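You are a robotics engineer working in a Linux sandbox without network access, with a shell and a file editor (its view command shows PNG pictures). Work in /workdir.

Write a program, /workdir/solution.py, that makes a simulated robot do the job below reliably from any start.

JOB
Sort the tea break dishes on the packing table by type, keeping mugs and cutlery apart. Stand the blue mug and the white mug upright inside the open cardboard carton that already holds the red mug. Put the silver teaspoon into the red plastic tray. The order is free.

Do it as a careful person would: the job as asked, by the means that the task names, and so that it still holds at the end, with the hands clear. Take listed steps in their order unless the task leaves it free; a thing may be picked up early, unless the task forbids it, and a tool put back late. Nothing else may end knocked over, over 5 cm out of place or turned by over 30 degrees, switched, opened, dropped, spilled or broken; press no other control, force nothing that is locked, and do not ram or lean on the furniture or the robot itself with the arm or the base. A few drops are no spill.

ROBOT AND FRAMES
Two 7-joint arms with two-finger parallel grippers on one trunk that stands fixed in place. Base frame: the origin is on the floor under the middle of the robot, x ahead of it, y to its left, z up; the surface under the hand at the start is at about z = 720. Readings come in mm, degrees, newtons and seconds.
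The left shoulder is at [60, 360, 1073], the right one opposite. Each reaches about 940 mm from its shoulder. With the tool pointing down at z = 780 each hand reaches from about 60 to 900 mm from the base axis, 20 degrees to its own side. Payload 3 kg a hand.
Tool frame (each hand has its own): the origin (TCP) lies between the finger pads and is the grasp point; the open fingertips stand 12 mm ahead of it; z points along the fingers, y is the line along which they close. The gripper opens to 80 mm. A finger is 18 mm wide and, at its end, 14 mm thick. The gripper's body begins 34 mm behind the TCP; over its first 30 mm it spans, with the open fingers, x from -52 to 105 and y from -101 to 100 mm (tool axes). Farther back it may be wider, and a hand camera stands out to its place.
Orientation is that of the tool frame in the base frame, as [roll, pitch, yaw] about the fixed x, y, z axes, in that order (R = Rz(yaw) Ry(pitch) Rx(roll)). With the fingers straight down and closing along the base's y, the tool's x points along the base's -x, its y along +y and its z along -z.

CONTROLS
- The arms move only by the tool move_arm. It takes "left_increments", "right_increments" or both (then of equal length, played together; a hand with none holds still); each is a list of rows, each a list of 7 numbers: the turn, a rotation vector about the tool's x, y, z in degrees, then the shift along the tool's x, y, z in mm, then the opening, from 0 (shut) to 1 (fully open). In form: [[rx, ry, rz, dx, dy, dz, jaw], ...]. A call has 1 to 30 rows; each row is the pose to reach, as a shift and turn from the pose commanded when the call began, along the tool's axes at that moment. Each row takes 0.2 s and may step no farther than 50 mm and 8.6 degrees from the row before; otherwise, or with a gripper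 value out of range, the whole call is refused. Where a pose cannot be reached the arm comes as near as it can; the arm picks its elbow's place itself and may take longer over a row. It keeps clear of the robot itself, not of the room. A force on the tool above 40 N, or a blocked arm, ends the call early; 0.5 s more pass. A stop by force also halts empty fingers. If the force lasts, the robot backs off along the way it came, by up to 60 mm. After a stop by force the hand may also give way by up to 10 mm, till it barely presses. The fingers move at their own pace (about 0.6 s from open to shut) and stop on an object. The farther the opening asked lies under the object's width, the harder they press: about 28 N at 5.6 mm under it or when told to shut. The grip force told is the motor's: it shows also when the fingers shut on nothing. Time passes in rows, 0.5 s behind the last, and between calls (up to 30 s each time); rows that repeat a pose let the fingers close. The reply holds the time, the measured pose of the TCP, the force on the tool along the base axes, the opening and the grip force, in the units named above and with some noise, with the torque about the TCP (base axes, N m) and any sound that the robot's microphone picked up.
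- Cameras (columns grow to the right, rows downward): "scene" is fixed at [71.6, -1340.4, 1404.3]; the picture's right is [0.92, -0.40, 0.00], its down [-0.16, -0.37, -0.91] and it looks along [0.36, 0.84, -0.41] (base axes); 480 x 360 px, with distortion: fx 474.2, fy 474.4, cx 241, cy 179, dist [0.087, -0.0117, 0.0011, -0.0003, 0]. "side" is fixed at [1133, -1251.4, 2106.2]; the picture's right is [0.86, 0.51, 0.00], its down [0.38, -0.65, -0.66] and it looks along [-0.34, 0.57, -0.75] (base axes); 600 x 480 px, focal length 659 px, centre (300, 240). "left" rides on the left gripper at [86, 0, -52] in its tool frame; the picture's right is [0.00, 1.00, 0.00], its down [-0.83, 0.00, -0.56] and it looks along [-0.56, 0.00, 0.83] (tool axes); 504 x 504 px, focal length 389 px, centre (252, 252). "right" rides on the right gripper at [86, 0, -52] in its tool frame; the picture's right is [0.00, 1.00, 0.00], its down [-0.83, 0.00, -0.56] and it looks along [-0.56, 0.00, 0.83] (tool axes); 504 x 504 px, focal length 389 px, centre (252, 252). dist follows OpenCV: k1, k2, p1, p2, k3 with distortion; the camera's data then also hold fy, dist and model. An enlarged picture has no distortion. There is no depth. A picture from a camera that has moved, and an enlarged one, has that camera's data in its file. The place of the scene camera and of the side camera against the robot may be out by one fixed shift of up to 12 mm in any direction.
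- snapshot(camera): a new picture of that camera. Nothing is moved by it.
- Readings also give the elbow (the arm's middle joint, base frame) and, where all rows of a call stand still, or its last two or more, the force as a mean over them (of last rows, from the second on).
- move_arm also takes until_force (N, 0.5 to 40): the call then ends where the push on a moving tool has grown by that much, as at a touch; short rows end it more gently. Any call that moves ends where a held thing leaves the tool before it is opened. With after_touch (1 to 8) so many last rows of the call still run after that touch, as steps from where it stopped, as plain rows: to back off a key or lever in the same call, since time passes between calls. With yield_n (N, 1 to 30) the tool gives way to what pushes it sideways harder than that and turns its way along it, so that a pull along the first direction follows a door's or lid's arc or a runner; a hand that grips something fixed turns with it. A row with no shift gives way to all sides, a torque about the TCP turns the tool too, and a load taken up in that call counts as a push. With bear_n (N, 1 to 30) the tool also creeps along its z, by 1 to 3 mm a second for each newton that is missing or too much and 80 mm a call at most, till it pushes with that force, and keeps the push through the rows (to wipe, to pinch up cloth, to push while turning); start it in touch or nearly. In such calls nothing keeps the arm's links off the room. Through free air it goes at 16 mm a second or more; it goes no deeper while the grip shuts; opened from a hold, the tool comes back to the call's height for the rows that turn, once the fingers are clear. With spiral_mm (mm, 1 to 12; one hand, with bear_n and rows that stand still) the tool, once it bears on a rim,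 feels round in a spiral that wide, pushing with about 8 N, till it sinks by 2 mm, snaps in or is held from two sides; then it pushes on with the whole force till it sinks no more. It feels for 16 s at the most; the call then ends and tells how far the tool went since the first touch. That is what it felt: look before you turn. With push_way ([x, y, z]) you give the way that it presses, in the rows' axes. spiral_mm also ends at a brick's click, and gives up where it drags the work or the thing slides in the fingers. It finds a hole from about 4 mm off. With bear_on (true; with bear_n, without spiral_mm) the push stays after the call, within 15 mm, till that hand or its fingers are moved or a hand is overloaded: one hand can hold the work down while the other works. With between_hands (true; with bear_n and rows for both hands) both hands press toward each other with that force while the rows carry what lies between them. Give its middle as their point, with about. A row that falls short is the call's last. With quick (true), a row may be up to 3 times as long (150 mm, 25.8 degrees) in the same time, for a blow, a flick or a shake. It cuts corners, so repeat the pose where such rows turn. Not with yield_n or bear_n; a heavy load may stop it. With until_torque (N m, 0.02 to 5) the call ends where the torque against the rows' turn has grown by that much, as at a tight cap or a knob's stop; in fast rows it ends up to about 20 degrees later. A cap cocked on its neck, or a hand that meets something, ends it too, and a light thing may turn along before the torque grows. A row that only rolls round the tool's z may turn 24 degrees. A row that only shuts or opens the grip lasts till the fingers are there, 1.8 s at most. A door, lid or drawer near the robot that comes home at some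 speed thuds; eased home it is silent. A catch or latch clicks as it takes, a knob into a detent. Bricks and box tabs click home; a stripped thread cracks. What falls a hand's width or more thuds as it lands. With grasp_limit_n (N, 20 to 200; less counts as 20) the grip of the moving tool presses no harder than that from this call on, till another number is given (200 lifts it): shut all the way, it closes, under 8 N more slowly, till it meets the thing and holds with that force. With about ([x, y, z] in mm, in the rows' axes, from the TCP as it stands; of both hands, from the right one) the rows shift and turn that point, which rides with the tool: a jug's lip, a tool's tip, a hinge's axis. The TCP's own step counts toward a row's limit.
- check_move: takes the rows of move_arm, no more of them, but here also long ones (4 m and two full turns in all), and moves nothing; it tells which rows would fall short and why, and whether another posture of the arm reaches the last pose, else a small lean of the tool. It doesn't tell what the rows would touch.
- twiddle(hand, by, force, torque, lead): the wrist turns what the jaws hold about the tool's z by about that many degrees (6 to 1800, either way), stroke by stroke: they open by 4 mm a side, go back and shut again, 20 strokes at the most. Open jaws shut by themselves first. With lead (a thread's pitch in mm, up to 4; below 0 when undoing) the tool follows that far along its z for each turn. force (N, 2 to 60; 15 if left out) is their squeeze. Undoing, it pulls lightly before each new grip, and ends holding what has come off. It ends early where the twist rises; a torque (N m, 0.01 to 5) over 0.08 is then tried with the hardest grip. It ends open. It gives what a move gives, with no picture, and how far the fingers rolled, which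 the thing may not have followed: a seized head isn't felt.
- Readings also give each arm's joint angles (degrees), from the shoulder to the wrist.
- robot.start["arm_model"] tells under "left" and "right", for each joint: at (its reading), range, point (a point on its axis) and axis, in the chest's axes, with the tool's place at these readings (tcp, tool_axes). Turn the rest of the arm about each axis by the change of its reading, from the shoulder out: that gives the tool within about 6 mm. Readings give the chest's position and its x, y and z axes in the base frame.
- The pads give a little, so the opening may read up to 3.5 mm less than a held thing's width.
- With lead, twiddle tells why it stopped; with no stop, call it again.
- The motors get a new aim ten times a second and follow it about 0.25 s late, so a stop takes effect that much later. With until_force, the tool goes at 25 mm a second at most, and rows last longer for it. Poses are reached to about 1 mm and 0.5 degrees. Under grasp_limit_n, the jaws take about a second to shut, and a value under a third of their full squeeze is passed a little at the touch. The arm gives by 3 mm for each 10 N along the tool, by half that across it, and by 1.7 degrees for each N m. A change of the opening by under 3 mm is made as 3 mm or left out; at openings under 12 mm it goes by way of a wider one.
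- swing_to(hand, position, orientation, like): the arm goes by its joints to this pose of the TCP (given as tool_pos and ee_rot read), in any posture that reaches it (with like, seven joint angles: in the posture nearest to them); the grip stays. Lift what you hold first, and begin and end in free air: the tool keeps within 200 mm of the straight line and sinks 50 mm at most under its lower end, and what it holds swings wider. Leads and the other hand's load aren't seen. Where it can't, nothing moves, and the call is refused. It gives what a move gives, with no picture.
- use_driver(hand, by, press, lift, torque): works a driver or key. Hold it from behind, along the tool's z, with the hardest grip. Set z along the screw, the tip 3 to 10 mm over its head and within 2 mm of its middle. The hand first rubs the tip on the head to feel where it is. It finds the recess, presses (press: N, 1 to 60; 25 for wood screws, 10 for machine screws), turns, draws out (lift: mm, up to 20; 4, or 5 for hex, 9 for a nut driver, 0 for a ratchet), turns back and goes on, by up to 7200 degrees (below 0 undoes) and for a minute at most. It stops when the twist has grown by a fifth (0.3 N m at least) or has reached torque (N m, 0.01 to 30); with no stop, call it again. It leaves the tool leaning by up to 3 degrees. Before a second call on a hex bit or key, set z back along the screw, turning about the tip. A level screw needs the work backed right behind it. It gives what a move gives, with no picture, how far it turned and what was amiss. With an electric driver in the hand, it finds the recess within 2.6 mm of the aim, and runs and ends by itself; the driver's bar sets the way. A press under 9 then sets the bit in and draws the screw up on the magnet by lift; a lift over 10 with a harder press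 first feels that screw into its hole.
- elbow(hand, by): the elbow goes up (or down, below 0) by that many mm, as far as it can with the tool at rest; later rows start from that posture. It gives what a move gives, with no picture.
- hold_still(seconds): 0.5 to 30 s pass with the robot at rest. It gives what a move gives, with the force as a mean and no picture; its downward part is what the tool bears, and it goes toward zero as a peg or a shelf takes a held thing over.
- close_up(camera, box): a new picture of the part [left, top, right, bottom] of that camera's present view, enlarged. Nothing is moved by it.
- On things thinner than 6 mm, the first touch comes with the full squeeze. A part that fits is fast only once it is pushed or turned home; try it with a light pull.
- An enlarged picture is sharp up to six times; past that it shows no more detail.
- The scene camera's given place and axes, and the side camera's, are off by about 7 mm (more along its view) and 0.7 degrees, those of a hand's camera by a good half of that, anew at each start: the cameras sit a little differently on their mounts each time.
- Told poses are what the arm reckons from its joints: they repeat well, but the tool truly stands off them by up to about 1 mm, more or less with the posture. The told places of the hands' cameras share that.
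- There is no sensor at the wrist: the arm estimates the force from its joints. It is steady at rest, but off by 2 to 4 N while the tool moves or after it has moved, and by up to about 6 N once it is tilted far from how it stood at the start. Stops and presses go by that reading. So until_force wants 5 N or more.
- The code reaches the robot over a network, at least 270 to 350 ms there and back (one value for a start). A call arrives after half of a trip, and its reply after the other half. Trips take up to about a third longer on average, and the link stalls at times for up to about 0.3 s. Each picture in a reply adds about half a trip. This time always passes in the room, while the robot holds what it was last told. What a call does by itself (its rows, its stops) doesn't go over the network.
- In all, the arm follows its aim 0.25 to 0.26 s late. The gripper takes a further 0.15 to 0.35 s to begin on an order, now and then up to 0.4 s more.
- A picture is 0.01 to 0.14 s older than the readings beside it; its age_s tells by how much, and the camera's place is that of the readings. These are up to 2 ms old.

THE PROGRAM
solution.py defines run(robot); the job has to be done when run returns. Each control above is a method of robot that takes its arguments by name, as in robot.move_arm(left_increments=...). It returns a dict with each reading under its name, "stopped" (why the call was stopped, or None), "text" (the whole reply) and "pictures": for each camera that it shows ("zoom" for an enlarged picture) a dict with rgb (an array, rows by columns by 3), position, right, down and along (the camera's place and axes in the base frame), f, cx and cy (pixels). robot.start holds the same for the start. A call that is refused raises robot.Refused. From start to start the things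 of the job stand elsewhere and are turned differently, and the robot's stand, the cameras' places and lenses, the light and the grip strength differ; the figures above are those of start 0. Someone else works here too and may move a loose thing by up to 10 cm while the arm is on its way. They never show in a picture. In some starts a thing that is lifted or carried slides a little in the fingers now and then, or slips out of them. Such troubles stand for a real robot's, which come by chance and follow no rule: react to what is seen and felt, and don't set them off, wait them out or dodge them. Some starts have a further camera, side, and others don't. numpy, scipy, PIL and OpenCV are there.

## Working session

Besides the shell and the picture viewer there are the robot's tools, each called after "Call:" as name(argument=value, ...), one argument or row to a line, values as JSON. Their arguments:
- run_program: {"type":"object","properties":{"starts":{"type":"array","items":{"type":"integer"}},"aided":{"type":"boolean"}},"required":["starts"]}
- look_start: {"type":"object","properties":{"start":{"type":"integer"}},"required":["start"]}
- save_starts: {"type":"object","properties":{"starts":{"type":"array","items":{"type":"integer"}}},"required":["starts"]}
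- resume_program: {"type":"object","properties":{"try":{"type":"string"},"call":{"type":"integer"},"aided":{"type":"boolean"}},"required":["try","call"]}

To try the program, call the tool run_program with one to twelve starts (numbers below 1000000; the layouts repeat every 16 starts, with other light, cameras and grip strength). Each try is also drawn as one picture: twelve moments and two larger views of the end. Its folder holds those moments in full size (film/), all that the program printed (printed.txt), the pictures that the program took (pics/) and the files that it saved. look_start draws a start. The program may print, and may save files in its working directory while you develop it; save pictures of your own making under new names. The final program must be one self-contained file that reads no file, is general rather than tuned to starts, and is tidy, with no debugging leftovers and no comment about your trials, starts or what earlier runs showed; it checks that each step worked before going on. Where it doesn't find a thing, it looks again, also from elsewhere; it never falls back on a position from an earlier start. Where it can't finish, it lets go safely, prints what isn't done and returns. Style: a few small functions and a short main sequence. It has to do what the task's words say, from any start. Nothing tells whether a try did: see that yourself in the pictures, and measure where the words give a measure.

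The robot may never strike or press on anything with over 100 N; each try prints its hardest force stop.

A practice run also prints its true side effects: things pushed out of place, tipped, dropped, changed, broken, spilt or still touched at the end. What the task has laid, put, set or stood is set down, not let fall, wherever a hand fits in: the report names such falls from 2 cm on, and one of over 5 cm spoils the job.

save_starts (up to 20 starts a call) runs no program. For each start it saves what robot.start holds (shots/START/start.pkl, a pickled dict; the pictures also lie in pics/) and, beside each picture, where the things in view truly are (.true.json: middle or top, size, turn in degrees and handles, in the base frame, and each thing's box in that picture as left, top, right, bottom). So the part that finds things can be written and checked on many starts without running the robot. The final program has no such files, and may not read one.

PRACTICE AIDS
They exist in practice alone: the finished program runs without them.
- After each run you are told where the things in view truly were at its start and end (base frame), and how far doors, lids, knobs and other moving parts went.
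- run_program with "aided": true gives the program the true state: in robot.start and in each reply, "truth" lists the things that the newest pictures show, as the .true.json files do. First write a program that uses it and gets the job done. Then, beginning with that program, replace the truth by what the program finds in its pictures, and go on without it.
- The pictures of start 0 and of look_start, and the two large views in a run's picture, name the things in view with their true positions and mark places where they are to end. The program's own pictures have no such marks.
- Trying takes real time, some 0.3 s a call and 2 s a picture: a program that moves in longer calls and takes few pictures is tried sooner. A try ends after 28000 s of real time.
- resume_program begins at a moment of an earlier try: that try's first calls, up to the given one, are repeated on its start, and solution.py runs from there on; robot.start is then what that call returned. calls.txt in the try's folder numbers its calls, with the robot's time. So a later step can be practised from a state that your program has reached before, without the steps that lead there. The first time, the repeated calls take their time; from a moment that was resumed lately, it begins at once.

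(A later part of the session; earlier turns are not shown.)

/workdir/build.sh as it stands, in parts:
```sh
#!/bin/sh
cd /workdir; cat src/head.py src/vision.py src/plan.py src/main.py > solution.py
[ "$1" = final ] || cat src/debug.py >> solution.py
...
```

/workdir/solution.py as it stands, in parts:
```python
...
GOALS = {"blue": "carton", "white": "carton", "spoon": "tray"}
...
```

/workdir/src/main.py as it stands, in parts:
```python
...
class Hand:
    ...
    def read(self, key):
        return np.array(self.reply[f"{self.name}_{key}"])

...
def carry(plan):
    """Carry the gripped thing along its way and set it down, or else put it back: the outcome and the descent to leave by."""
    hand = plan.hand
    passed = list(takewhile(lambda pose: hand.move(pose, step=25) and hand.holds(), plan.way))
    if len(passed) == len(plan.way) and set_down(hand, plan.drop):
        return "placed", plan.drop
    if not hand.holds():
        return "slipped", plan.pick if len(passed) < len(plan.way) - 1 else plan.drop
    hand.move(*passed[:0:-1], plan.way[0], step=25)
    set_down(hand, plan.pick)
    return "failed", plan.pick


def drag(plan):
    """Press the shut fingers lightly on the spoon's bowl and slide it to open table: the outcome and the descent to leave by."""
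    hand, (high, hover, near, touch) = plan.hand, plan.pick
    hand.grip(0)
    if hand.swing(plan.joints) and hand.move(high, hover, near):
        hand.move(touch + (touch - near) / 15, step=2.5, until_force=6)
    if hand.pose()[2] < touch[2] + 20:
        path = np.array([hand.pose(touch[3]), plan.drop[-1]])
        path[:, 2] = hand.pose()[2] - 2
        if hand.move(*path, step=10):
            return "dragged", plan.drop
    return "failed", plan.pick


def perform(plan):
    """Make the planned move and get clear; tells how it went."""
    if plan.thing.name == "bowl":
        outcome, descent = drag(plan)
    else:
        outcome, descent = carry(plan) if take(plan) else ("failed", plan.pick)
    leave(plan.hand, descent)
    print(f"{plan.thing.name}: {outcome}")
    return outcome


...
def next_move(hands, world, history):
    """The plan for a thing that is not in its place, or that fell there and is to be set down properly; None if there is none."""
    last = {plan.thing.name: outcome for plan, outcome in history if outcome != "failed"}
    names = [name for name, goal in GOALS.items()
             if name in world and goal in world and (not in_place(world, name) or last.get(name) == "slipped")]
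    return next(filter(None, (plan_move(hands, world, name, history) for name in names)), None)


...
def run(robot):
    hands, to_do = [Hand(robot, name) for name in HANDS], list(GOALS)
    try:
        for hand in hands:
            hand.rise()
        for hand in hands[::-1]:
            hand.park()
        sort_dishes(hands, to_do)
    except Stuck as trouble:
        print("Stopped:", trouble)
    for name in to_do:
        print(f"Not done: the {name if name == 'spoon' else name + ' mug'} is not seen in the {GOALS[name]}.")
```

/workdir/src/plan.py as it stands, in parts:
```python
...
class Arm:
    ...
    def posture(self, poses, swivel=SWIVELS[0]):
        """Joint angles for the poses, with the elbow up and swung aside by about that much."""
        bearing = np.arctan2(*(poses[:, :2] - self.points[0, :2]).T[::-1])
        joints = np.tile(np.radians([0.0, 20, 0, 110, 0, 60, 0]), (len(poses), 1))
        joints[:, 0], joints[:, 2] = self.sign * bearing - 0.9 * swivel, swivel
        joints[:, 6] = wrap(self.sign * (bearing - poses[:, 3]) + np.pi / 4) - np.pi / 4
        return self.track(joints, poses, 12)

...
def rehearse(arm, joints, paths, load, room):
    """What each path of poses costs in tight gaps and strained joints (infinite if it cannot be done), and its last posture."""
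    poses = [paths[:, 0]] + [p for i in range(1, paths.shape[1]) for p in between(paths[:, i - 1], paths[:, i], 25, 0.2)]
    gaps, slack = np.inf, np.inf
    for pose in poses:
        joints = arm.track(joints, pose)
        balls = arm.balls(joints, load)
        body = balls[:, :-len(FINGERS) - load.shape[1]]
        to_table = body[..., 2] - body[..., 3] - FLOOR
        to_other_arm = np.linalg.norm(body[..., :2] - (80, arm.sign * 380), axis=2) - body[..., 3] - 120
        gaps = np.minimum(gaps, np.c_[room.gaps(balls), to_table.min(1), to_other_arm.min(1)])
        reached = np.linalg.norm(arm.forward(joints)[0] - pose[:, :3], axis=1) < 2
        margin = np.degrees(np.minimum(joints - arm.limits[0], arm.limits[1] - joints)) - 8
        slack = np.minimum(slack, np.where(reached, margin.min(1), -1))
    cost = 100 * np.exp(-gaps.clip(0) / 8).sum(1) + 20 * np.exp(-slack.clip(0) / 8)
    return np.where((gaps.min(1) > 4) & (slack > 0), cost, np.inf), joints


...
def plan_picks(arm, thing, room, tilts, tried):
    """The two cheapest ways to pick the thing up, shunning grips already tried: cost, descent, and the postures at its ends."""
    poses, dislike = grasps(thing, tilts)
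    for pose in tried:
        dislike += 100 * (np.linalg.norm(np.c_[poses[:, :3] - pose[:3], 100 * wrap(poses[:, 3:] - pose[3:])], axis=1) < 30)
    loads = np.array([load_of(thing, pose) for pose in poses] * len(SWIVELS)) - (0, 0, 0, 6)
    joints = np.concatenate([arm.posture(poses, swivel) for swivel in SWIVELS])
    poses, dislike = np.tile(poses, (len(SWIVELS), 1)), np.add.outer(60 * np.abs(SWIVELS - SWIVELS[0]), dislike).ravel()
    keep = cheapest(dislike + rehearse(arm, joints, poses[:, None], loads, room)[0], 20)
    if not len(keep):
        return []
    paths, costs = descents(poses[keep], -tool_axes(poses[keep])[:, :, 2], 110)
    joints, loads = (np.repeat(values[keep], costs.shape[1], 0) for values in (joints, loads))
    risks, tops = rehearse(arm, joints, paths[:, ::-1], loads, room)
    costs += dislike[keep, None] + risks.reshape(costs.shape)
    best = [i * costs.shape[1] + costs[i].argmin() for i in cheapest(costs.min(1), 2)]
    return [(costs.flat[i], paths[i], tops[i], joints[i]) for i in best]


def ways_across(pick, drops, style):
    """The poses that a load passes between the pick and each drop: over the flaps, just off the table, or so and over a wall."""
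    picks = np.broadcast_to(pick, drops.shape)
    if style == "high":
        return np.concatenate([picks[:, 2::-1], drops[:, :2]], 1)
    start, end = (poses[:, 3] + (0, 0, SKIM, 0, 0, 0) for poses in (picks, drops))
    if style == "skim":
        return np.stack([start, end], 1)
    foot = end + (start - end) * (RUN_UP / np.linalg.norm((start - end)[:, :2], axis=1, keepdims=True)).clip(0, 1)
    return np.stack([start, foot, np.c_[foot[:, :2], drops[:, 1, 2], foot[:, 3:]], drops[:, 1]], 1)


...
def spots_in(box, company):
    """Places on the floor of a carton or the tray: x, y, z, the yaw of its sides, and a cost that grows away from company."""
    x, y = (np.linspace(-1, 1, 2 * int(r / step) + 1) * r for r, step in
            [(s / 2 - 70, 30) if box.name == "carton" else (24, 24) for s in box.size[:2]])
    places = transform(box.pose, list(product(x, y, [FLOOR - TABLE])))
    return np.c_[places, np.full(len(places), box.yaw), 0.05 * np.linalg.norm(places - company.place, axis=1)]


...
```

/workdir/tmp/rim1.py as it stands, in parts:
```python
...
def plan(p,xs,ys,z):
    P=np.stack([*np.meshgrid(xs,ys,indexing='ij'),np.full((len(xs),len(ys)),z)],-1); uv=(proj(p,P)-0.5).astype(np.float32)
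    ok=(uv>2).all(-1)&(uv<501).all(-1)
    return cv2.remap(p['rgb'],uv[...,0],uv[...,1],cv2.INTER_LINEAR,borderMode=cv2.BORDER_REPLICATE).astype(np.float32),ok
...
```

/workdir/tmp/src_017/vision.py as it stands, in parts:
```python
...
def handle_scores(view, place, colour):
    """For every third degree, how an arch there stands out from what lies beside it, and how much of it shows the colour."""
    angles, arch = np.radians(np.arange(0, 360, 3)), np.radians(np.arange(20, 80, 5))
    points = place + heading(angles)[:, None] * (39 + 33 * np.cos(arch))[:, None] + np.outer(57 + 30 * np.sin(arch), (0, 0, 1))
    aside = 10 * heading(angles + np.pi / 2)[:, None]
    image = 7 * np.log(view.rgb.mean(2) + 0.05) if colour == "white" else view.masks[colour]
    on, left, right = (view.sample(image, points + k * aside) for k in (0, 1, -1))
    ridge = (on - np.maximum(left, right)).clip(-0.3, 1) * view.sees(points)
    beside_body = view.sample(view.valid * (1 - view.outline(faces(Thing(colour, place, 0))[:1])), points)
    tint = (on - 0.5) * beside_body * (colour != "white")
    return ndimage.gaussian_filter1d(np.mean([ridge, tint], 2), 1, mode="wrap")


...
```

```bash
cd /workdir; cp -r src tmp/src_023; python - <<'E'
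def sub(p, pairs):
    s=open(p).read()
    for a,b in pairs:
        assert s.count(a)==1,(p,a)
        s=s.replace(a,b)
    open(p,'w').write(s)
sub('src/main.py',[
('''    print(f"{plan.thing.name}: {outcome}")
''','''    if outcome == "slipped":
        print(f"The {title(plan.thing.name)} slipped out of the fingers; looking for it again.")
'''),
('''def perform(plan):
''','''def title(name):
    return "teaspoon" if name == "spoon" else f"{name} mug"


def perform(plan):
'''),
('''print(f"Not done: the {name if name == 'spoon' else name + ' mug'} is not seen in the {GOALS[name]}.")''',
 '''print(f"Not done: the {title(name)} is not seen in the {GOALS[name]}.")'''),
('''"""Carry the gripped thing along its way and set it down, or else put it back: the outcome and the descent to leave by."""''',
 '''"""Carry the gripped thing along its way and set it down, or put it back: the outcome and the descent to leave by."""'''),
('''"""Press the shut fingers lightly on the spoon's bowl and slide it to open table: the outcome and the descent to leave by."""''',
 '''"""Slide the spoon to open table with the shut fingers on its bowl: the outcome and the descent to leave by."""'''),
('''"""The plan for a thing that is not in its place, or that fell there and is to be set down properly; None if there is none."""''',
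 '''"""The plan, if any, for a thing that is not in its place, or that fell there and is to be set down properly."""'''),
])
sub('src/plan.py',[
('''"""What each path of poses costs in tight gaps and strained joints (infinite if it cannot be done), and its last posture."""''',
 '''"""What each path costs in tight gaps and strained joints (infinite if it cannot be done), and its last posture."""'''),
('''"""The two cheapest ways to pick the thing up, shunning grips already tried: cost, descent, and the postures at its ends."""''',
 '''"""The two cheapest picks, shunning grips already tried: cost, descent, and the postures at its ends."""'''),
('''"""The poses that a load passes between the pick and each drop: over the flaps, just off the table, or so and over a wall."""''',
 '''"""A load's poses from the pick to each drop: over the flaps (high), just off the table (skim) or over a wall (low)."""'''),
('''"""Places on the floor of a carton or the tray: x, y, z, the yaw of its sides, and a cost that grows away from company."""''',
 '''"""Places on the floor of a box: x, y, z, the yaw of its sides, and a cost that grows away from company."""'''),
])
sub('src/vision.py',[
('''"""For every third degree, how an arch there stands out from what lies beside it, and how much of it shows the colour."""''',
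 '''"""For every third degree, how an arch there stands out from its surroundings and how much of it has the colour."""'''),
])
E
./build.sh final; grep -nE "open\(|pickle|import|truth|print\(|start [0-9]|runs?/" solution.py; python - <<'E'
import ast
src=open('/workdir/solution.py').read(); t=ast.parse(src)
names=[n.id for n in ast.walk(t) if isinstance(n,ast.Name) and isinstance(n.ctx,ast.Load)]+[n.attr for n in ast.walk(t) if isinstance(n,ast.Attribute)]
defs=[n.name for n in ast.walk(t) if isinstance(n,(ast.FunctionDef,ast.ClassDef))]
for n in t.body:
    if isinstance(n,ast.Assign): defs+=[x.id for tg in n.targets for x in ast.walk(tg) if isinstance(x,ast.Name)]
    if isinstance(n,(ast.Import,ast.ImportFrom)): defs+=[a.asname or a.name for a in n.names]
print('unused:',[d for d in defs if d not in names])
E
md5sum solution.py; cp solution.py tmp/sol_final_a.py
```

```text
892 solution.py
5:from dataclasses import dataclass, replace
6:from itertools import product, takewhile
8:import cv2
9:import numpy as np
10:from scipy import ndimage
11:from scipy.spatial.transform import Rotation
853:        print(f"The {title(plan.thing.name)} slipped out of the fingers; looking for it again.")
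890:        print("Stopped:", trouble)
892:        print(f"Not done: the {title(name)} is not seen in the {GOALS[name]}.")
unused: ['run', '__init__', '__init__', '__init__', '__init__']
704fa201f9a7f634c9c0bc9510bcc71d  solution.py
```

Call:
run_program(
  starts=[67,68,69,70,71,72,73,74,75,76,77,78],
)

```text
start 67: the program ran to its end; ended at 370 s after 146 calls; force stops 0; side effects: none; picture: runs/024_start67/film.png
truly, at the start (base frame, mm): mug middle [294.0, -232.0, 767.0], turned -121.0 degrees; open carton top [520.0, 241.0, 724.0], turned -98.0 degrees; mug middle [549.0, -116.0, 767.0], turned -58.0 degrees; teaspoon middle [418.0, -176.0, 727.0], turned -118.0 degrees; reject tray top [537.0, -421.0, 724.0], turned -85.0 degrees; wide carton second end flap middle [483.0, -20.0, 941.0], turned to 135.3 degrees (shut 0.0, open 120.0); wide carton first long flap middle [333.0, 267.0, 957.0], turned to 120.1 degrees (shut 0.0, open 120.0); reject tray middle [537.0, -421.0, 755.0], turned -85.0 degrees; wide carton middle [520.0, 241.0, 805.0], turned -98.0 degrees; wide carton second long flap middle [741.0, 210.0, 904.0], turned to 170.7 degrees (shut 0.0, open 120.0); shallow carton first long flap middle [730.0, -420.0, 897.0], turned to 160.6 degrees (shut 0.0, open 120.0); mug middle [586.0, 335.0, 771.0], turned -90.0 degrees; wide carton first end flap middle [557.0, 502.0, 941.0], turned to 135.3 degrees (shut 0.0, open 120.0)
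truly, at the end (base frame, mm): mug middle [558.0, 184.0, 771.0], turned -84.0 degrees; mug middle [506.0, 279.0, 771.0], turned -10.0 degrees; teaspoon middle [539.0, -418.0, 731.0], turned -37.0 degrees; reject tray top [537.0, -421.0, 724.0], turned -85.0 degrees
truly, parts that move: wide carton second end flap turns from 0 (shut) to 120 (open) degrees: 135.3 at the start, 135.3 to 135.3 on the way, 135.3 at the end; wide carton first long flap turns from 0 (shut) to 120 (open) degrees: 120.1 at the start, 120.1 to 120.2 on the way, 120.2 at the end; wide carton second long flap turns from 0 (shut) to 120 (open) degrees: 170.7 at the start, 170.7 to 170.8 on the way, 170.8 at the end; shallow carton first long flap turns from 0 (shut) to 120 (open) degrees: 160.6 at the start, 160.6 to 160.6 on the way, 160.6 at the end; wide carton first end flap turns from 0 (shut) to 120 (open) degrees: 135.3 at the start, 135.3 to 135.3 on the way, 135.3 at the end; shallow carton first end flap turns from 0 (shut) to 120 (open) degrees: 150.4 at the start, 150.4 to 150.4 on the way, 150.4 at the end

start 68: the program ran to its end; ended at 428 s after 168 calls; force stops 0; side effects: none; picture: runs/024_start68/film.png
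truly, at the start (base frame, mm): mug middle [362.0, -108.0, 767.0], turned 1.0 degrees; open carton top [520.0, 440.0, 724.0], turned -98.0 degrees; mug middle [470.0, 31.0, 767.0], turned -159.0 degrees; teaspoon middle [300.0, 130.0, 727.0], turned -90.0 degrees; reject tray top [540.0, -464.0, 724.0], turned 34.0 degrees; wide carton second end flap middle [483.0, 179.0, 941.0], turned to 135.3 degrees (shut 0.0, open 120.0); shallow carton first long flap middle [730.0, -221.0, 897.0], turned to 160.6 degrees (shut 0.0, open 120.0); wide carton second long flap middle [741.0, 409.0, 904.0], turned to 170.7 degrees (shut 0.0, open 120.0); wide carton middle [520.0, 440.0, 805.0], turned -98.0 degrees; wide carton first long flap middle [333.0, 466.0, 957.0], turned to 120.1 degrees (shut 0.0, open 120.0); reject tray middle [540.0, -464.0, 755.0], turned 34.0 degrees; mug middle [586.0, 534.0, 771.0], turned -90.0 degrees; shallow carton middle [950.0, -240.0, 795.0], turned -95.0 degrees; shallow carton second end flap middle [927.0, -504.0, 905.0], turned to 150.4 degrees (shut 0.0, open 120.0)
truly, at the end (base frame, mm): mug middle [514.0, 455.0, 771.0], turned 115.0 degrees; open carton top [520.0, 440.0, 724.0], turned -98.0 degrees; mug middle [455.0, 333.0, 771.0], turned -143.0 degrees; teaspoon middle [513.0, -478.0, 731.0], turned 3.0 degrees; reject tray top [540.0, -464.0, 724.0], turned 34.0 degrees; wide carton first end flap middle [557.0, 701.0, 941.0], turned to 135.3 degrees (shut 0.0, open 120.0)
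truly, parts that move: wide carton second end flap turns from 0 (shut) to 120 (open) degrees: 135.3 at the start, 135.3 to 135.3 on the way, 135.3 at the end; shallow carton first long flap turns from 0 (shut) to 120 (open) degrees: 160.6 at the start, 160.6 to 160.6 on the way, 160.6 at the end; wide carton second long flap turns from 0 (shut) to 120 (open) degrees: 170.7 at the start, 170.7 to 170.8 on the way, 170.8 at the end; wide carton first long flap turns from 0 (shut) to 120 (open) degrees: 120.1 at the start, 120.1 to 120.2 on the way, 120.2 at the end; shallow carton second end flap turns from 0 (shut) to 120 (open) degrees: 150.4 at the start, 150.4 to 150.4 on the way, 150.4 at the end; wide carton first end flap turns from 0 (shut) to 120 (open) degrees: 135.3 at the start, 135.3 to 135.3 on the way, 135.3 at the end

start 69: the program ran to its end; ended at 431 s after 167 calls; force stops 0; side effects: none; picture: runs/024_start69/film.png
truly, at the start (base frame, mm): mug middle [407.0, -37.0, 767.0], turned 96.0 degrees; mug middle [515.0, -230.0, 767.0], turned 134.0 degrees; teaspoon middle [310.0, -110.0, 727.0], turned 94.0 degrees; reject tray top [359.0, -475.0, 724.0], turned -1.0 degrees; wide carton second end flap middle [483.0, 31.0, 941.0], turned to 135.3 degrees (shut 0.0, open 120.0); wide carton second long flap middle [741.0, 261.0, 904.0], turned to 170.7 degrees (shut 0.0, open 120.0); shallow carton first long flap middle [730.0, -369.0, 897.0], turned to 160.6 degrees (shut 0.0, open 120.0); wide carton middle [520.0, 292.0, 805.0], turned -98.0 degrees; wide carton first long flap middle [333.0, 318.0, 957.0], turned to 120.1 degrees (shut 0.0, open 120.0); reject tray middle [359.0, -475.0, 755.0], turned -1.0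 degrees; mug middle [586.0, 386.0, 771.0], turned -90.0 degrees
truly, at the end (base frame, mm): mug middle [512.0, 309.0, 771.0], turned 116.0 degrees; open carton top [520.0, 292.0, 724.0], turned -98.0 degrees; mug middle [498.0, 178.0, 771.0], turned -124.0 degrees; teaspoon middle [348.0, -472.0, 731.0], turned -31.0 degrees; reject tray top [359.0, -475.0, 724.0], turned -1.0 degrees; wide carton first end flap middle [557.0, 553.0, 941.0], turned to 135.3 degrees (shut 0.0, open 120.0)
truly, parts that move: wide carton second end flap turns from 0 (shut) to 120 (open) degrees: 135.3 at the start, 135.3 to 135.3 on the way, 135.3 at the end; wide carton second long flap turns from 0 (shut) to 120 (open) degrees: 170.7 at the start, 170.7 to 170.8 on the way, 170.8 at the end; shallow carton first long flap turns from 0 (shut) to 120 (open) degrees: 160.6 at the start, 160.6 to 160.6 on the way, 160.6 at the end; wide carton first long flap turns from 0 (shut) to 120 (open) degrees: 120.1 at the start, 120.1 to 120.2 on the way, 120.2 at the end; wide carton first end flap turns from 0 (shut) to 120 (open) degrees: 135.3 at the start, 135.3 to 135.3 on the way, 135.3 at the end

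start 70: the program ran to its end; ended at 306 s after 119 calls; force stops 0; side effects: none; picture: runs/024_start70/film.png
truly, at the start (base frame, mm): mug middle [408.0, -26.0, 767.0], turned 1.0 degrees; open carton top [620.0, 458.0, 724.0], turned -98.0 degrees; mug middle [553.0, -5.0, 767.0], turned -6.0 degrees; teaspoon middle [400.0, 148.0, 727.0], turned -90.0 degrees; reject tray top [493.0, -335.0, 724.0], turned 33.0 degrees; wide carton second end flap middle [583.0, 196.0, 941.0], turned to 135.3 degrees (shut 0.0, open 120.0); wide carton first long flap middle [433.0, 484.0, 957.0], turned to 120.1 degrees (shut 0.0, open 120.0); shallow carton first long flap middle [830.0, -203.0, 897.0], turned to 160.6 degrees (shut 0.0, open 120.0); wide carton middle [620.0, 458.0, 805.0], turned -98.0 degrees; wide carton second long flap middle [841.0, 427.0, 904.0], turned to 170.7 degrees (shut 0.0, open 120.0); mug middle [686.0, 552.0, 771.0], turned -90.0 degrees; reject tray middle [493.0, -335.0, 755.0], turned 33.0 degrees; wide carton first end flap middle [657.0, 719.0, 941.0], turned to 135.3 degrees (shut 0.0, open 120.0)
truly, at the end (base frame, mm): mug middle [611.0, 472.0, 771.0], turned 125.0 degrees; open carton top [620.0, 458.0, 724.0], turned -98.0 degrees; mug middle [653.0, 337.0, 771.0], turned -53.0 degrees; teaspoon middle [490.0, -334.0, 731.0], turned -12.0 degrees; reject tray top [493.0, -335.0, 724.0], turned 33.0 degrees; wide carton first long flap middle [433.0, 484.0, 957.0], turned to 120.2 degrees (shut 0.0, open 120.0); wide carton first end flap middle [657.0, 719.0, 941.0], turned to 135.3 degrees (shut 0.0, open 120.0)
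truly, parts that move: wide carton second end flap turns from 0 (shut) to 120 (open) degrees: 135.3 at the start, 135.3 to 135.3 on the way, 135.3 at the end; wide carton first long flap turns from 0 (shut) to 120 (open) degrees: 120.1 at the start, 120.1 to 120.2 on the way, 120.2 at the end; shallow carton first long flap turns from 0 (shut) to 120 (open) degrees: 160.6 at the start, 160.6 to 160.6 on the way, 160.6 at the end; wide carton second long flap turns from 0 (shut) to 120 (open) degrees: 170.7 at the start, 170.7 to 170.8 on the way, 170.8 at the end; wide carton first end flap turns from 0 (shut) to 120 (open) degrees: 135.3 at the start, 135.3 to 135.3 on the way, 135.3 at the end

start 71: the program ran to its end; ended at 421 s after 164 calls; force stops 0; side effects: none; picture: runs/024_start71/film.png
truly, at the start (base frame, mm): mug middle [330.0, -247.0, 767.0], turned -168.0 degrees; mug middle [508.0, -281.0, 767.0], turned -132.0 degrees; teaspoon middle [501.0, -130.0, 727.0], turned -156.0 degrees; reject tray top [615.0, -503.0, 724.0], turned 3.0 degrees; wide carton second end flap middle [533.0, -44.0, 941.0], turned to 135.3 degrees (shut 0.0, open 120.0); wide carton second long flap middle [791.0, 186.0, 904.0], turned to 170.7 degrees (shut 0.0, open 120.0); wide carton middle [570.0, 217.0, 805.0], turned -98.0 degrees; wide carton first long flap middle [383.0, 243.0, 957.0], turned to 120.1 degrees (shut 0.0, open 120.0); shallow carton first long flap middle [780.0, -444.0, 897.0], turned to 160.6 degrees (shut 0.0, open 120.0); reject tray middle [615.0, -503.0, 755.0], turned 3.0 degrees; mug middle [636.0, 311.0, 771.0], turned -90.0 degrees; shallow carton first end flap middle [1023.0, -199.0, 905.0], turned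 to 150.4 degrees (shut 0.0, open 120.0)
truly, at the end (base frame, mm): mug middle [588.0, 133.0, 771.0], turned -131.0 degrees; mug middle [522.0, 259.0, 771.0], turned 168.0 degrees; teaspoon middle [621.0, -507.0, 731.0], turned 138.0 degrees; reject tray top [615.0, -503.0, 724.0], turned 3.0 degrees
truly, parts that move: wide carton second end flap turns from 0 (shut) to 120 (open) degrees: 135.3 at the start, 135.3 to 135.3 on the way, 135.3 at the end; wide carton second long flap turns from 0 (shut) to 120 (open) degrees: 170.7 at the start, 170.7 to 170.8 on the way, 170.8 at the end; wide carton first long flap turns from 0 (shut) to 120 (open) degrees: 120.1 at the start, 120.1 to 120.2 on the way, 120.2 at the end; shallow carton first long flap turns from 0 (shut) to 120 (open) degrees: 160.6 at the start, 160.6 to 160.6 on the way, 160.6 at the end; shallow carton first end flap turns from 0 (shut) to 120 (open) degrees: 150.4 at the start, 150.4 to 150.4 on the way, 150.4 at the end; wide carton first end flap turns from 0 (shut) to 120 (open) degrees: 135.3 at the start, 135.3 to 135.3 on the way, 135.3 at the end; shallow carton second end flap turns from 0 (shut) to 120 (open) degrees: 150.4 at the start, 150.4 to 150.4 on the way, 150.4 at the end
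The blue mug slipped out of the fingers; looking for it again.

start 72: the program ran to its end; ended at 353 s after 137 calls; force stops 0; side effects: none; picture: runs/024_start72/film.png
truly, at the start (base frame, mm): mug middle [509.0, 37.0, 767.0], turned 155.0 degrees; open carton top [620.0, 433.0, 724.0], turned -98.0 degrees; mug middle [675.0, -18.0, 767.0], turned -56.0 degrees; teaspoon middle [400.0, 123.0, 727.0], turned -90.0 degrees; reject tray top [671.0, -287.0, 724.0], turned -107.0 degrees; wide carton second end flap middle [583.0, 171.0, 941.0], turned to 135.3 degrees (shut 0.0, open 120.0); wide carton first long flap middle [433.0, 459.0, 957.0], turned to 120.1 degrees (shut 0.0, open 120.0); wide carton middle [620.0, 433.0, 805.0], turned -98.0 degrees; wide carton second long flap middle [841.0, 402.0, 904.0], turned to 170.7 degrees (shut 0.0, open 120.0); mug middle [686.0, 527.0, 771.0], turned -90.0 degrees; shallow carton first long flap middle [830.0, -228.0, 897.0], turned to 160.6 degrees (shut 0.0, open 120.0); wide carton first end flap middle [657.0, 694.0, 941.0], turned to 135.3 degrees (shut 0.0, open 120.0); reject tray middle [671.0, -287.0, 755.0], turned -107.0 degrees
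truly, at the end (base frame, mm): mug middle [609.0, 426.0, 771.0], turned -167.0 degrees; open carton top [620.0, 433.0, 724.0], turned -98.0 degrees; mug middle [563.0, 321.0, 771.0], turned 86.0 degrees; teaspoon middle [686.0, -285.0, 731.0], turned -152.0 degrees; wide carton first end flap middle [657.0, 694.0, 941.0], turned to 135.3 degrees (shut 0.0, open 120.0)
truly, parts that move: wide carton second end flap turns from 0 (shut) to 120 (open) degrees: 135.3 at the start, 135.3 to 135.3 on the way, 135.3 at the end; wide carton first long flap turns from 0 (shut) to 120 (open) degrees: 120.1 at the start, 120.1 to 120.2 on the way, 120.2 at the end; wide carton second long flap turns from 0 (shut) to 120 (open) degrees: 170.7 at the start, 170.7 to 170.8 on the way, 170.8 at the end; shallow carton first long flap turns from 0 (shut) to 120 (open) degrees: 160.6 at the start, 160.6 to 160.6 on the way, 160.6 at the end; wide carton first end flap turns from 0 (shut) to 120 (open) degrees: 135.3 at the start, 135.3 to 135.3 on the way, 135.3 at the end; shallow carton first end flap turns from 0 (shut) to 120 (open) degrees: 150.4 at the start, 150.4 to 150.4 on the way, 150.4 at the end

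start 73: the program ran to its end; ended at 300 s after 119 calls; force stops 0; side effects: none; picture: runs/024_start73/film.png
truly, at the start (base frame, mm): mug middle [384.0, 8.0, 767.0], turned 109.0 degrees; open carton top [570.0, 481.0, 724.0], turned -98.0 degrees; mug middle [538.0, 41.0, 767.0], turned -114.0 degrees; teaspoon middle [350.0, 171.0, 727.0], turned -90.0 degrees; reject tray top [548.0, -452.0, 724.0], turned -34.0 degrees; wide carton second end flap middle [533.0, 219.0, 941.0], turned to 135.3 degrees (shut 0.0, open 120.0); wide carton first long flap middle [383.0, 507.0, 957.0], turned to 120.1 degrees (shut 0.0, open 120.0); wide carton middle [570.0, 481.0, 805.0], turned -98.0 degrees; shallow carton first long flap middle [780.0, -180.0, 897.0], turned to 160.6 degrees (shut 0.0, open 120.0); wide carton second long flap middle [791.0, 450.0, 904.0], turned to 170.7 degrees (shut 0.0, open 120.0); mug middle [636.0, 575.0, 771.0], turned -90.0 degrees; reject tray middle [548.0, -452.0, 755.0], turned -34.0 degrees; wide carton first end flap middle [607.0, 742.0, 941.0], turned to 135.3 degrees (shut 0.0, open 120.0)
truly, at the end (base frame, mm): mug middle [560.0, 492.0, 771.0], turned 122.0 degrees; open carton top [570.0, 481.0, 724.0], turned -98.0 degrees; mug middle [533.0, 373.0, 771.0], turned -37.0 degrees; teaspoon middle [544.0, -439.0, 731.0], turned -79.0 degrees; reject tray top [548.0, -452.0, 724.0], turned -34.0 degrees; wide carton first end flap middle [607.0, 742.0, 941.0], turned to 135.3 degrees (shut 0.0, open 120.0); wide carton first long flap middle [383.0, 507.0, 957.0], turned to 120.2 degrees (shut 0.0, open 120.0)
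truly, parts that move: wide carton second end flap turns from 0 (shut) to 120 (open) degrees: 135.3 at the start, 135.3 to 135.3 on the way, 135.3 at the end; wide carton first long flap turns from 0 (shut) to 120 (open) degrees: 120.1 at the start, 120.1 to 120.2 on the way, 120.2 at the end; shallow carton first long flap turns from 0 (shut) to 120 (open) degrees: 160.6 at the start, 160.6 to 160.6 on the way, 160.6 at the end; wide carton second long flap turns from 0 (shut) to 120 (open) degrees: 170.7 at the start, 170.7 to 170.8 on the way, 170.8 at the end; wide carton first end flap turns from 0 (shut) to 120 (open) degrees: 135.3 at the start, 135.3 to 135.3 on the way, 135.3 at the end; shallow carton second end flap turns from 0 (shut) to 120 (open) degrees: 150.4 at the start, 150.4 to 150.4 on the way, 150.4 at the end

start 74: the program ran to its end; ended at 386 s after 147 calls; force stops 1, the hardest at 40 N; side effects: none; picture: runs/024_start74/film.png
truly, at the start (base frame, mm): mug middle [335.0, -356.0, 767.0], turned 9.0 degrees; open carton top [520.0, 237.0, 724.0], turned -98.0 degrees; mug middle [530.0, -88.0, 767.0], turned 99.0 degrees; teaspoon middle [375.0, -106.0, 727.0], turned 38.0 degrees; reject tray top [321.0, -655.0, 724.0], turned -6.0 degrees; wide carton second end flap middle [483.0, -24.0, 941.0], turned to 135.3 degrees (shut 0.0, open 120.0); reject tray middle [321.0, -655.0, 755.0], turned -6.0 degrees; wide carton first long flap middle [333.0, 263.0, 957.0], turned to 120.1 degrees (shut 0.0, open 120.0); shallow carton first long flap middle [730.0, -424.0, 897.0], turned to 160.6 degrees (shut 0.0, open 120.0); wide carton middle [520.0, 237.0, 805.0], turned -98.0 degrees; wide carton second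 long flap middle [741.0, 206.0, 904.0], turned to 170.7 degrees (shut 0.0, open 120.0)
truly, at the end (base frame, mm): mug middle [561.0, 182.0, 771.0], turned 49.0 degrees; open carton top [520.0, 237.0, 724.0], turned -98.0 degrees; mug middle [482.0, 296.0, 771.0], turned 118.0 degrees; teaspoon middle [303.0, -633.0, 731.0], turned 129.0 degrees; reject tray top [321.0, -655.0, 724.0], turned -6.0 degrees
truly, parts that move: wide carton second end flap turns from 0 (shut) to 120 (open) degrees: 135.3 at the start, 135.3 to 135.3 on the way, 135.3 at the end; wide carton first long flap turns from 0 (shut) to 120 (open) degrees: 120.1 at the start, 120.1 to 120.2 on the way, 120.2 at the end; shallow carton first long flap turns from 0 (shut) to 120 (open) degrees: 160.6 at the start, 160.6 to 160.6 on the way, 160.6 at the end; wide carton second long flap turns from 0 (shut) to 120 (open) degrees: 170.7 at the start, 170.7 to 170.8 on the way, 170.8 at the end; wide carton first end flap turns from 0 (shut) to 120 (open) degrees: 135.3 at the start, 135.3 to 135.3 on the way, 135.3 at the end; shallow carton first end flap turns from 0 (shut) to 120 (open) degrees: 150.4 at the start, 150.4 to 150.4 on the way, 150.4 at the end

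start 75: the program ran to its end; ended at 496 s after 196 calls; force stops 0; side effects: none; picture: runs/024_start75/film.png
truly, at the start (base frame, mm): mug middle [504.0, -263.0, 767.0], turned -179.0 degrees; open carton top [635.0, 280.0, 724.0], turned -98.0 degrees; mug middle [691.0, -51.0, 767.0], turned 6.0 degrees; teaspoon middle [342.0, -57.0, 727.0], turned 85.0 degrees; reject tray top [632.0, -591.0, 724.0], turned -121.0 degrees; wide carton second end flap middle [598.0, 19.0, 941.0], turned to 135.3 degrees (shut 0.0, open 120.0); wide carton first long flap middle [448.0, 306.0, 957.0], turned to 120.1 degrees (shut 0.0, open 120.0); wide carton middle [635.0, 280.0, 805.0], turned -98.0 degrees; shallow carton first long flap middle [845.0, -381.0, 897.0], turned to 160.6 degrees (shut 0.0, open 120.0); wide carton second long flap middle [856.0, 249.0, 904.0], turned to 170.7 degrees (shut 0.0, open 120.0); reject tray middle [632.0, -591.0, 755.0], turned -121.0 degrees; mug middle [701.0, 374.0, 771.0], turned -90.0 degrees
truly, at the end (base frame, mm): mug middle [649.0, 211.0, 771.0], turned 176.0 degrees; open carton top [635.0, 280.0, 724.0], turned -98.0 degrees; mug middle [531.0, 283.0, 771.0], turned -140.0 degrees; teaspoon middle [634.0, -568.0, 731.0], turned 103.0 degrees; reject tray top [632.0, -591.0, 724.0], turned -121.0 degrees
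truly, parts that move: wide carton second end flap turns from 0 (shut) to 120 (open) degrees: 135.3 at the start, 135.3 to 135.3 on the way, 135.3 at the end; wide carton first long flap turns from 0 (shut) to 120 (open) degrees: 120.1 at the start, 120.1 to 120.2 on the way, 120.2 at the end; shallow carton first long flap turns from 0 (shut) to 120 (open) degrees: 160.6 at the start, 160.6 to 160.6 on the way, 160.6 at the end; wide carton second long flap turns from 0 (shut) to 120 (open) degrees: 170.7 at the start, 170.7 to 170.8 on the way, 170.8 at the end; wide carton first end flap turns from 0 (shut) to 120 (open) degrees: 135.3 at the start, 135.3 to 135.3 on the way, 135.3 at the end; shallow carton first end flap turns from 0 (shut) to 120 (open) degrees: 150.4 at the start, 150.4 to 150.4 on the way, 150.4 at the end; shallow carton second end flap turns from 0 (shut) to 120 (open) degrees: 150.4 at the start, 150.4 to 150.4 on the way, 150.4 at the end

start 76: the program ran to its end; ended at 358 s after 139 calls; force stops 0; side effects: none; picture: runs/024_start76/film.png
truly, at the start (base frame, mm): mug middle [383.0, -269.0, 767.0], turned 120.0 degrees; open carton top [570.0, 212.0, 724.0], turned -98.0 degrees; mug middle [529.0, -323.0, 767.0], turned 107.0 degrees; teaspoon middle [357.0, -123.0, 727.0], turned -39.0 degrees; reject tray top [494.0, -522.0, 724.0], turned 81.0 degrees; wide carton second end flap middle [533.0, -49.0, 941.0], turned to 135.3 degrees (shut 0.0, open 120.0); wide carton first long flap middle [383.0, 238.0, 957.0], turned to 120.1 degrees (shut 0.0, open 120.0); reject tray middle [494.0, -522.0, 755.0], turned 81.0 degrees; wide carton middle [570.0, 212.0, 805.0], turned -98.0 degrees; shallow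 carton first long flap middle [780.0, -449.0, 897.0], turned to 160.6 degrees (shut 0.0, open 120.0); wide carton second long flap middle [791.0, 181.0, 904.0], turned to 170.7 degrees (shut 0.0, open 120.0); mug middle [636.0, 306.0, 771.0], turned -90.0 degrees
truly, at the end (base frame, mm): mug middle [588.0, 183.0, 771.0], turned 143.0 degrees; open carton top [570.0, 212.0, 724.0], turned -98.0 degrees; mug middle [573.0, 67.0, 771.0], turned -160.0 degrees; teaspoon middle [476.0, -517.0, 731.0], turned 66.0 degrees; reject tray top [494.0, -522.0, 724.0], turned 81.0 degrees
truly, parts that move: wide carton second end flap turns from 0 (shut) to 120 (open) degrees: 135.3 at the start, 135.3 to 135.3 on the way, 135.3 at the end; wide carton first long flap turns from 0 (shut) to 120 (open) degrees: 120.1 at the start, 120.1 to 120.2 on the way, 120.2 at the end; shallow carton first long flap turns from 0 (shut) to 120 (open) degrees: 160.6 at the start, 160.6 to 160.6 on the way, 160.6 at the end; wide carton second long flap turns from 0 (shut) to 120 (open) degrees: 170.7 at the start, 170.7 to 170.8 on the way, 170.8 at the end; wide carton first end flap turns from 0 (shut) to 120 (open) degrees: 135.3 at the start, 135.3 to 135.3 on the way, 135.3 at the end

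start 77: the program ran to its end; ended at 417 s after 171 calls; force stops 0; side effects: none; picture: runs/024_start77/film.png
truly, at the start (base frame, mm): mug middle [327.0, -315.0, 767.0], turned -90.0 degrees; open carton top [520.0, 142.0, 724.0], turned -98.0 degrees; mug middle [549.0, -191.0, 767.0], turned 7.0 degrees; teaspoon middle [431.0, -269.0, 727.0], turned 99.0 degrees; reject tray top [422.0, -545.0, 724.0], turned -154.0 degrees; wide carton second end flap middle [483.0, -119.0, 941.0], turned to 135.3 degrees (shut 0.0, open 120.0); wide carton second long flap middle [741.0, 111.0, 904.0], turned to 170.7 degrees (shut 0.0, open 120.0); wide carton first long flap middle [333.0, 168.0, 957.0], turned to 120.1 degrees (shut 0.0, open 120.0); wide carton middle [520.0, 142.0, 805.0], turned -98.0 degrees; reject tray middle [422.0, -545.0, 755.0], turned -154.0 degrees; mug middle [586.0, 236.0, 771.0], turned -90.0 degrees; shallow carton first long flap middle [730.0, -519.0, 897.0], turned to 160.6 degrees (shut 0.0, open 120.0); wide carton first end flap middle [557.0, 403.0, 941.0], turned to 135.3 degrees (shut 0.0, open 120.0)
truly, at the end (base frame, mm): mug middle [556.0, 84.0, 771.0], turned 56.0 degrees; open carton top [520.0, 142.0, 724.0], turned -98.0 degrees; mug middle [476.0, 196.0, 771.0], turned 127.0 degrees; teaspoon middle [392.0, -538.0, 731.0], turned 161.0 degrees; reject tray top [422.0, -545.0, 724.0], turned -154.0 degrees
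truly, parts that move: wide carton second end flap turns from 0 (shut) to 120 (open) degrees: 135.3 at the start, 135.3 to 135.3 on the way, 135.3 at the end; wide carton second long flap turns from 0 (shut) to 120 (open) degrees: 170.7 at the start, 170.7 to 170.8 on the way, 170.8 at the end; wide carton first long flap turns from 0 (shut) to 120 (open) degrees: 120.1 at the start, 120.1 to 120.2 on the way, 120.2 at the end; shallow carton first long flap turns from 0 (shut) to 120 (open) degrees: 160.6 at the start, 160.6 to 160.6 on the way, 160.6 at the end; wide carton first end flap turns from 0 (shut) to 120 (open) degrees: 135.3 at the start, 135.3 to 135.3 on the way, 135.3 at the end; shallow carton first end flap turns from 0 (shut) to 120 (open) degrees: 150.4 at the start, 150.4 to 150.4 on the way, 150.4 at the end

start 78: the program ran to its end; ended at 432 s after 169 calls; force stops 0; side effects: none; picture: runs/024_start78/film.png
truly, at the start (base frame, mm): mug middle [415.0, -114.0, 767.0], turned 171.0 degrees; mug middle [642.0, 21.0, 767.0], turned -168.0 degrees; teaspoon middle [423.0, 46.0, 727.0], turned -27.0 degrees; reject tray top [515.0, -396.0, 724.0], turned -171.0 degrees; wide carton first long flap middle [540.0, 356.0, 957.0], turned to 120.1 degrees (shut 0.0, open 120.0); wide carton second end flap middle [690.0, 68.0, 941.0], turned to 135.3 degrees (shut 0.0, open 120.0); wide carton middle [727.0, 330.0, 805.0], turned -98.0 degrees; reject tray middle [515.0, -396.0, 755.0], turned -171.0 degrees; shallow carton first long flap middle [937.0, -331.0, 897.0], turned to 160.6 degrees (shut 0.0, open 120.0); mug middle [793.0, 424.0, 771.0], turned -90.0 degrees; wide carton first end flap middle [764.0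, 591.0, 941.0], turned to 135.3 degrees (shut 0.0, open 120.0)
truly, at the end (base frame, mm): mug middle [754.0, 243.0, 771.0], turned -106.0 degrees; open carton top [727.0, 330.0, 724.0], turned -98.0 degrees; mug middle [704.0, 351.0, 771.0], turned 55.0 degrees; teaspoon middle [502.0, -420.0, 731.0], turned -127.0 degrees; reject tray top [515.0, -396.0, 724.0], turned -171.0 degrees
truly, parts that move: wide carton first long flap turns from 0 (shut) to 120 (open) degrees: 120.1 at the start, 120.1 to 120.2 on the way, 120.2 at the end; wide carton second end flap turns from 0 (shut) to 120 (open) degrees: 135.3 at the start, 135.3 to 135.3 on the way, 135.3 at the end; shallow carton first long flap turns from 0 (shut) to 120 (open) degrees: 160.6 at the start, 160.6 to 160.6 on the way, 160.6 at the end; wide carton first end flap turns from 0 (shut) to 120 (open) degrees: 135.3 at the start, 135.3 to 135.3 on the way, 135.3 at the end; wide carton second long flap turns from 0 (shut) to 120 (open) degrees: 170.7 at the start, 170.7 to 170.8 on the way, 170.8 at the end
```

```bash
cd /workdir; md5sum solution.py; ls runs/024_start74 runs/024_start74/film; cat runs/024_start74/calls.txt | cut -c1-150 | grep -v snapshot | head -130
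```

```text
704fa201f9a7f634c9c0bc9510bcc71d  solution.py
runs/024_start74:
calls.txt
film
film.png
pics
printed.txt
solution.py

runs/024_start74/film:
00_0s.png
01_19s.png
02_50s.png
03_67s.png
04_88s.png
05_111s.png
06_153s.png
07_183s.png
08_218s.png
09_267s.png
10_336s.png
11_386s.png
1 1.5 s move_arm
2 3.4 s move_arm
3 5.8 s swing_to
4 9.8 s swing_to
5 13.7 s move_arm
7 16.7 s move_arm
9 18.8 s move_arm
11 23.6 s swing_to
12 27.8 s move_arm
14 30.7 s move_arm
16 33.9 s move_arm
18 39.3 s swing_to
19 50.0 s move_arm
20 55.1 s swing_to
21 58.6 s move_arm
23 60.3 s move_arm
24 65.2 s move_arm
25 66.9 s move_arm
26 68.9 s move_arm
27 70.5 s move_arm
28 72.2 s move_arm
29 75.1 s move_arm
30 80.0 s move_arm
31 81.1 s move_arm
32 83.4 s move_arm
33 88.2 s move_arm
34 90.7 s move_arm
35 95.6 s move_arm
36 97.7 s move_arm
37 99.5 s move_arm
38 103.2 s move_arm
39 107.0 s swing_to
40 110.9 s move_arm
42 113.9 s move_arm
44 116.1 s move_arm
46 120.9 s swing_to
47 125.6 s move_arm
49 128.1 s move_arm
51 131.7 s move_arm
53 134.2 s swing_to
54 145.3 s move_arm
55 148.2 s swing_to
56 151.9 s move_arm
58 153.5 s move_arm
59 158.3 s move_arm
60 160.0 s move_arm
61 162.0 s move_arm
62 163.6 s move_arm
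63 165.5 s move_arm
64 168.4 s move_arm
65 173.4 s move_arm
66 175.7 s move_arm
67 180.6 s move_arm
68 183.1 s move_arm
69 187.9 s move_arm
70 189.8 s move_arm
71 191.7 s move_arm
72 195.3 s move_arm
73 199.4 s swing_to
74 203.4 s move_arm
76 206.4 s move_arm
78 208.9 s move_arm
80 211.4 s swing_to
81 215.4 s move_arm
83 218.1 s move_arm
85 221.2 s move_arm
87 226.6 s swing_to
88 238.9 s move_arm
89 242.4 s swing_to
90 246.4 s move_arm
92 248.0 s move_arm
93 252.8 s move_arm
94 254.7 s move_arm
95 256.7 s move_arm
96 257.8 s move_arm
97 262.4 s move_arm
98 265.3 s move_arm
99 267.2 s move_arm
100 271.3 s move_arm
101 275.5 s swing_to
102 279.5 s move_arm
104 282.6 s move_arm
106 285.6 s move_arm
108 288.9 s swing_to
109 293.5 s move_arm
111 296.9 s move_arm
113 300.2 s move_arm
115 305.0 s swing_to
116 315.4 s move_arm
117 318.1 s swing_to
118 321.6 s move_arm
120 323.2 s move_arm
121 328.0 s move_arm
122 329.9 s move_arm
123 332.0 s move_arm
124 333.0 s move_arm
125 334.4 s move_arm
126 336.3 s move_arm
127 340.3 s move_arm
128 342.9 s move_arm
129 347.8 s move_arm
130 349.8 s move_arm
131 352.4 s move_arm
132 356.5 s move_arm
133 358.8 s swing_to
134 363.4 s move_arm
136 366.6 s move_arm
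138 368.9 s move_arm
140 372.1 s swing_to
141 376.3 s move_arm
143 379.0 s move_arm
145 381.5 s move_arm
147 386.2 s swing_to
```

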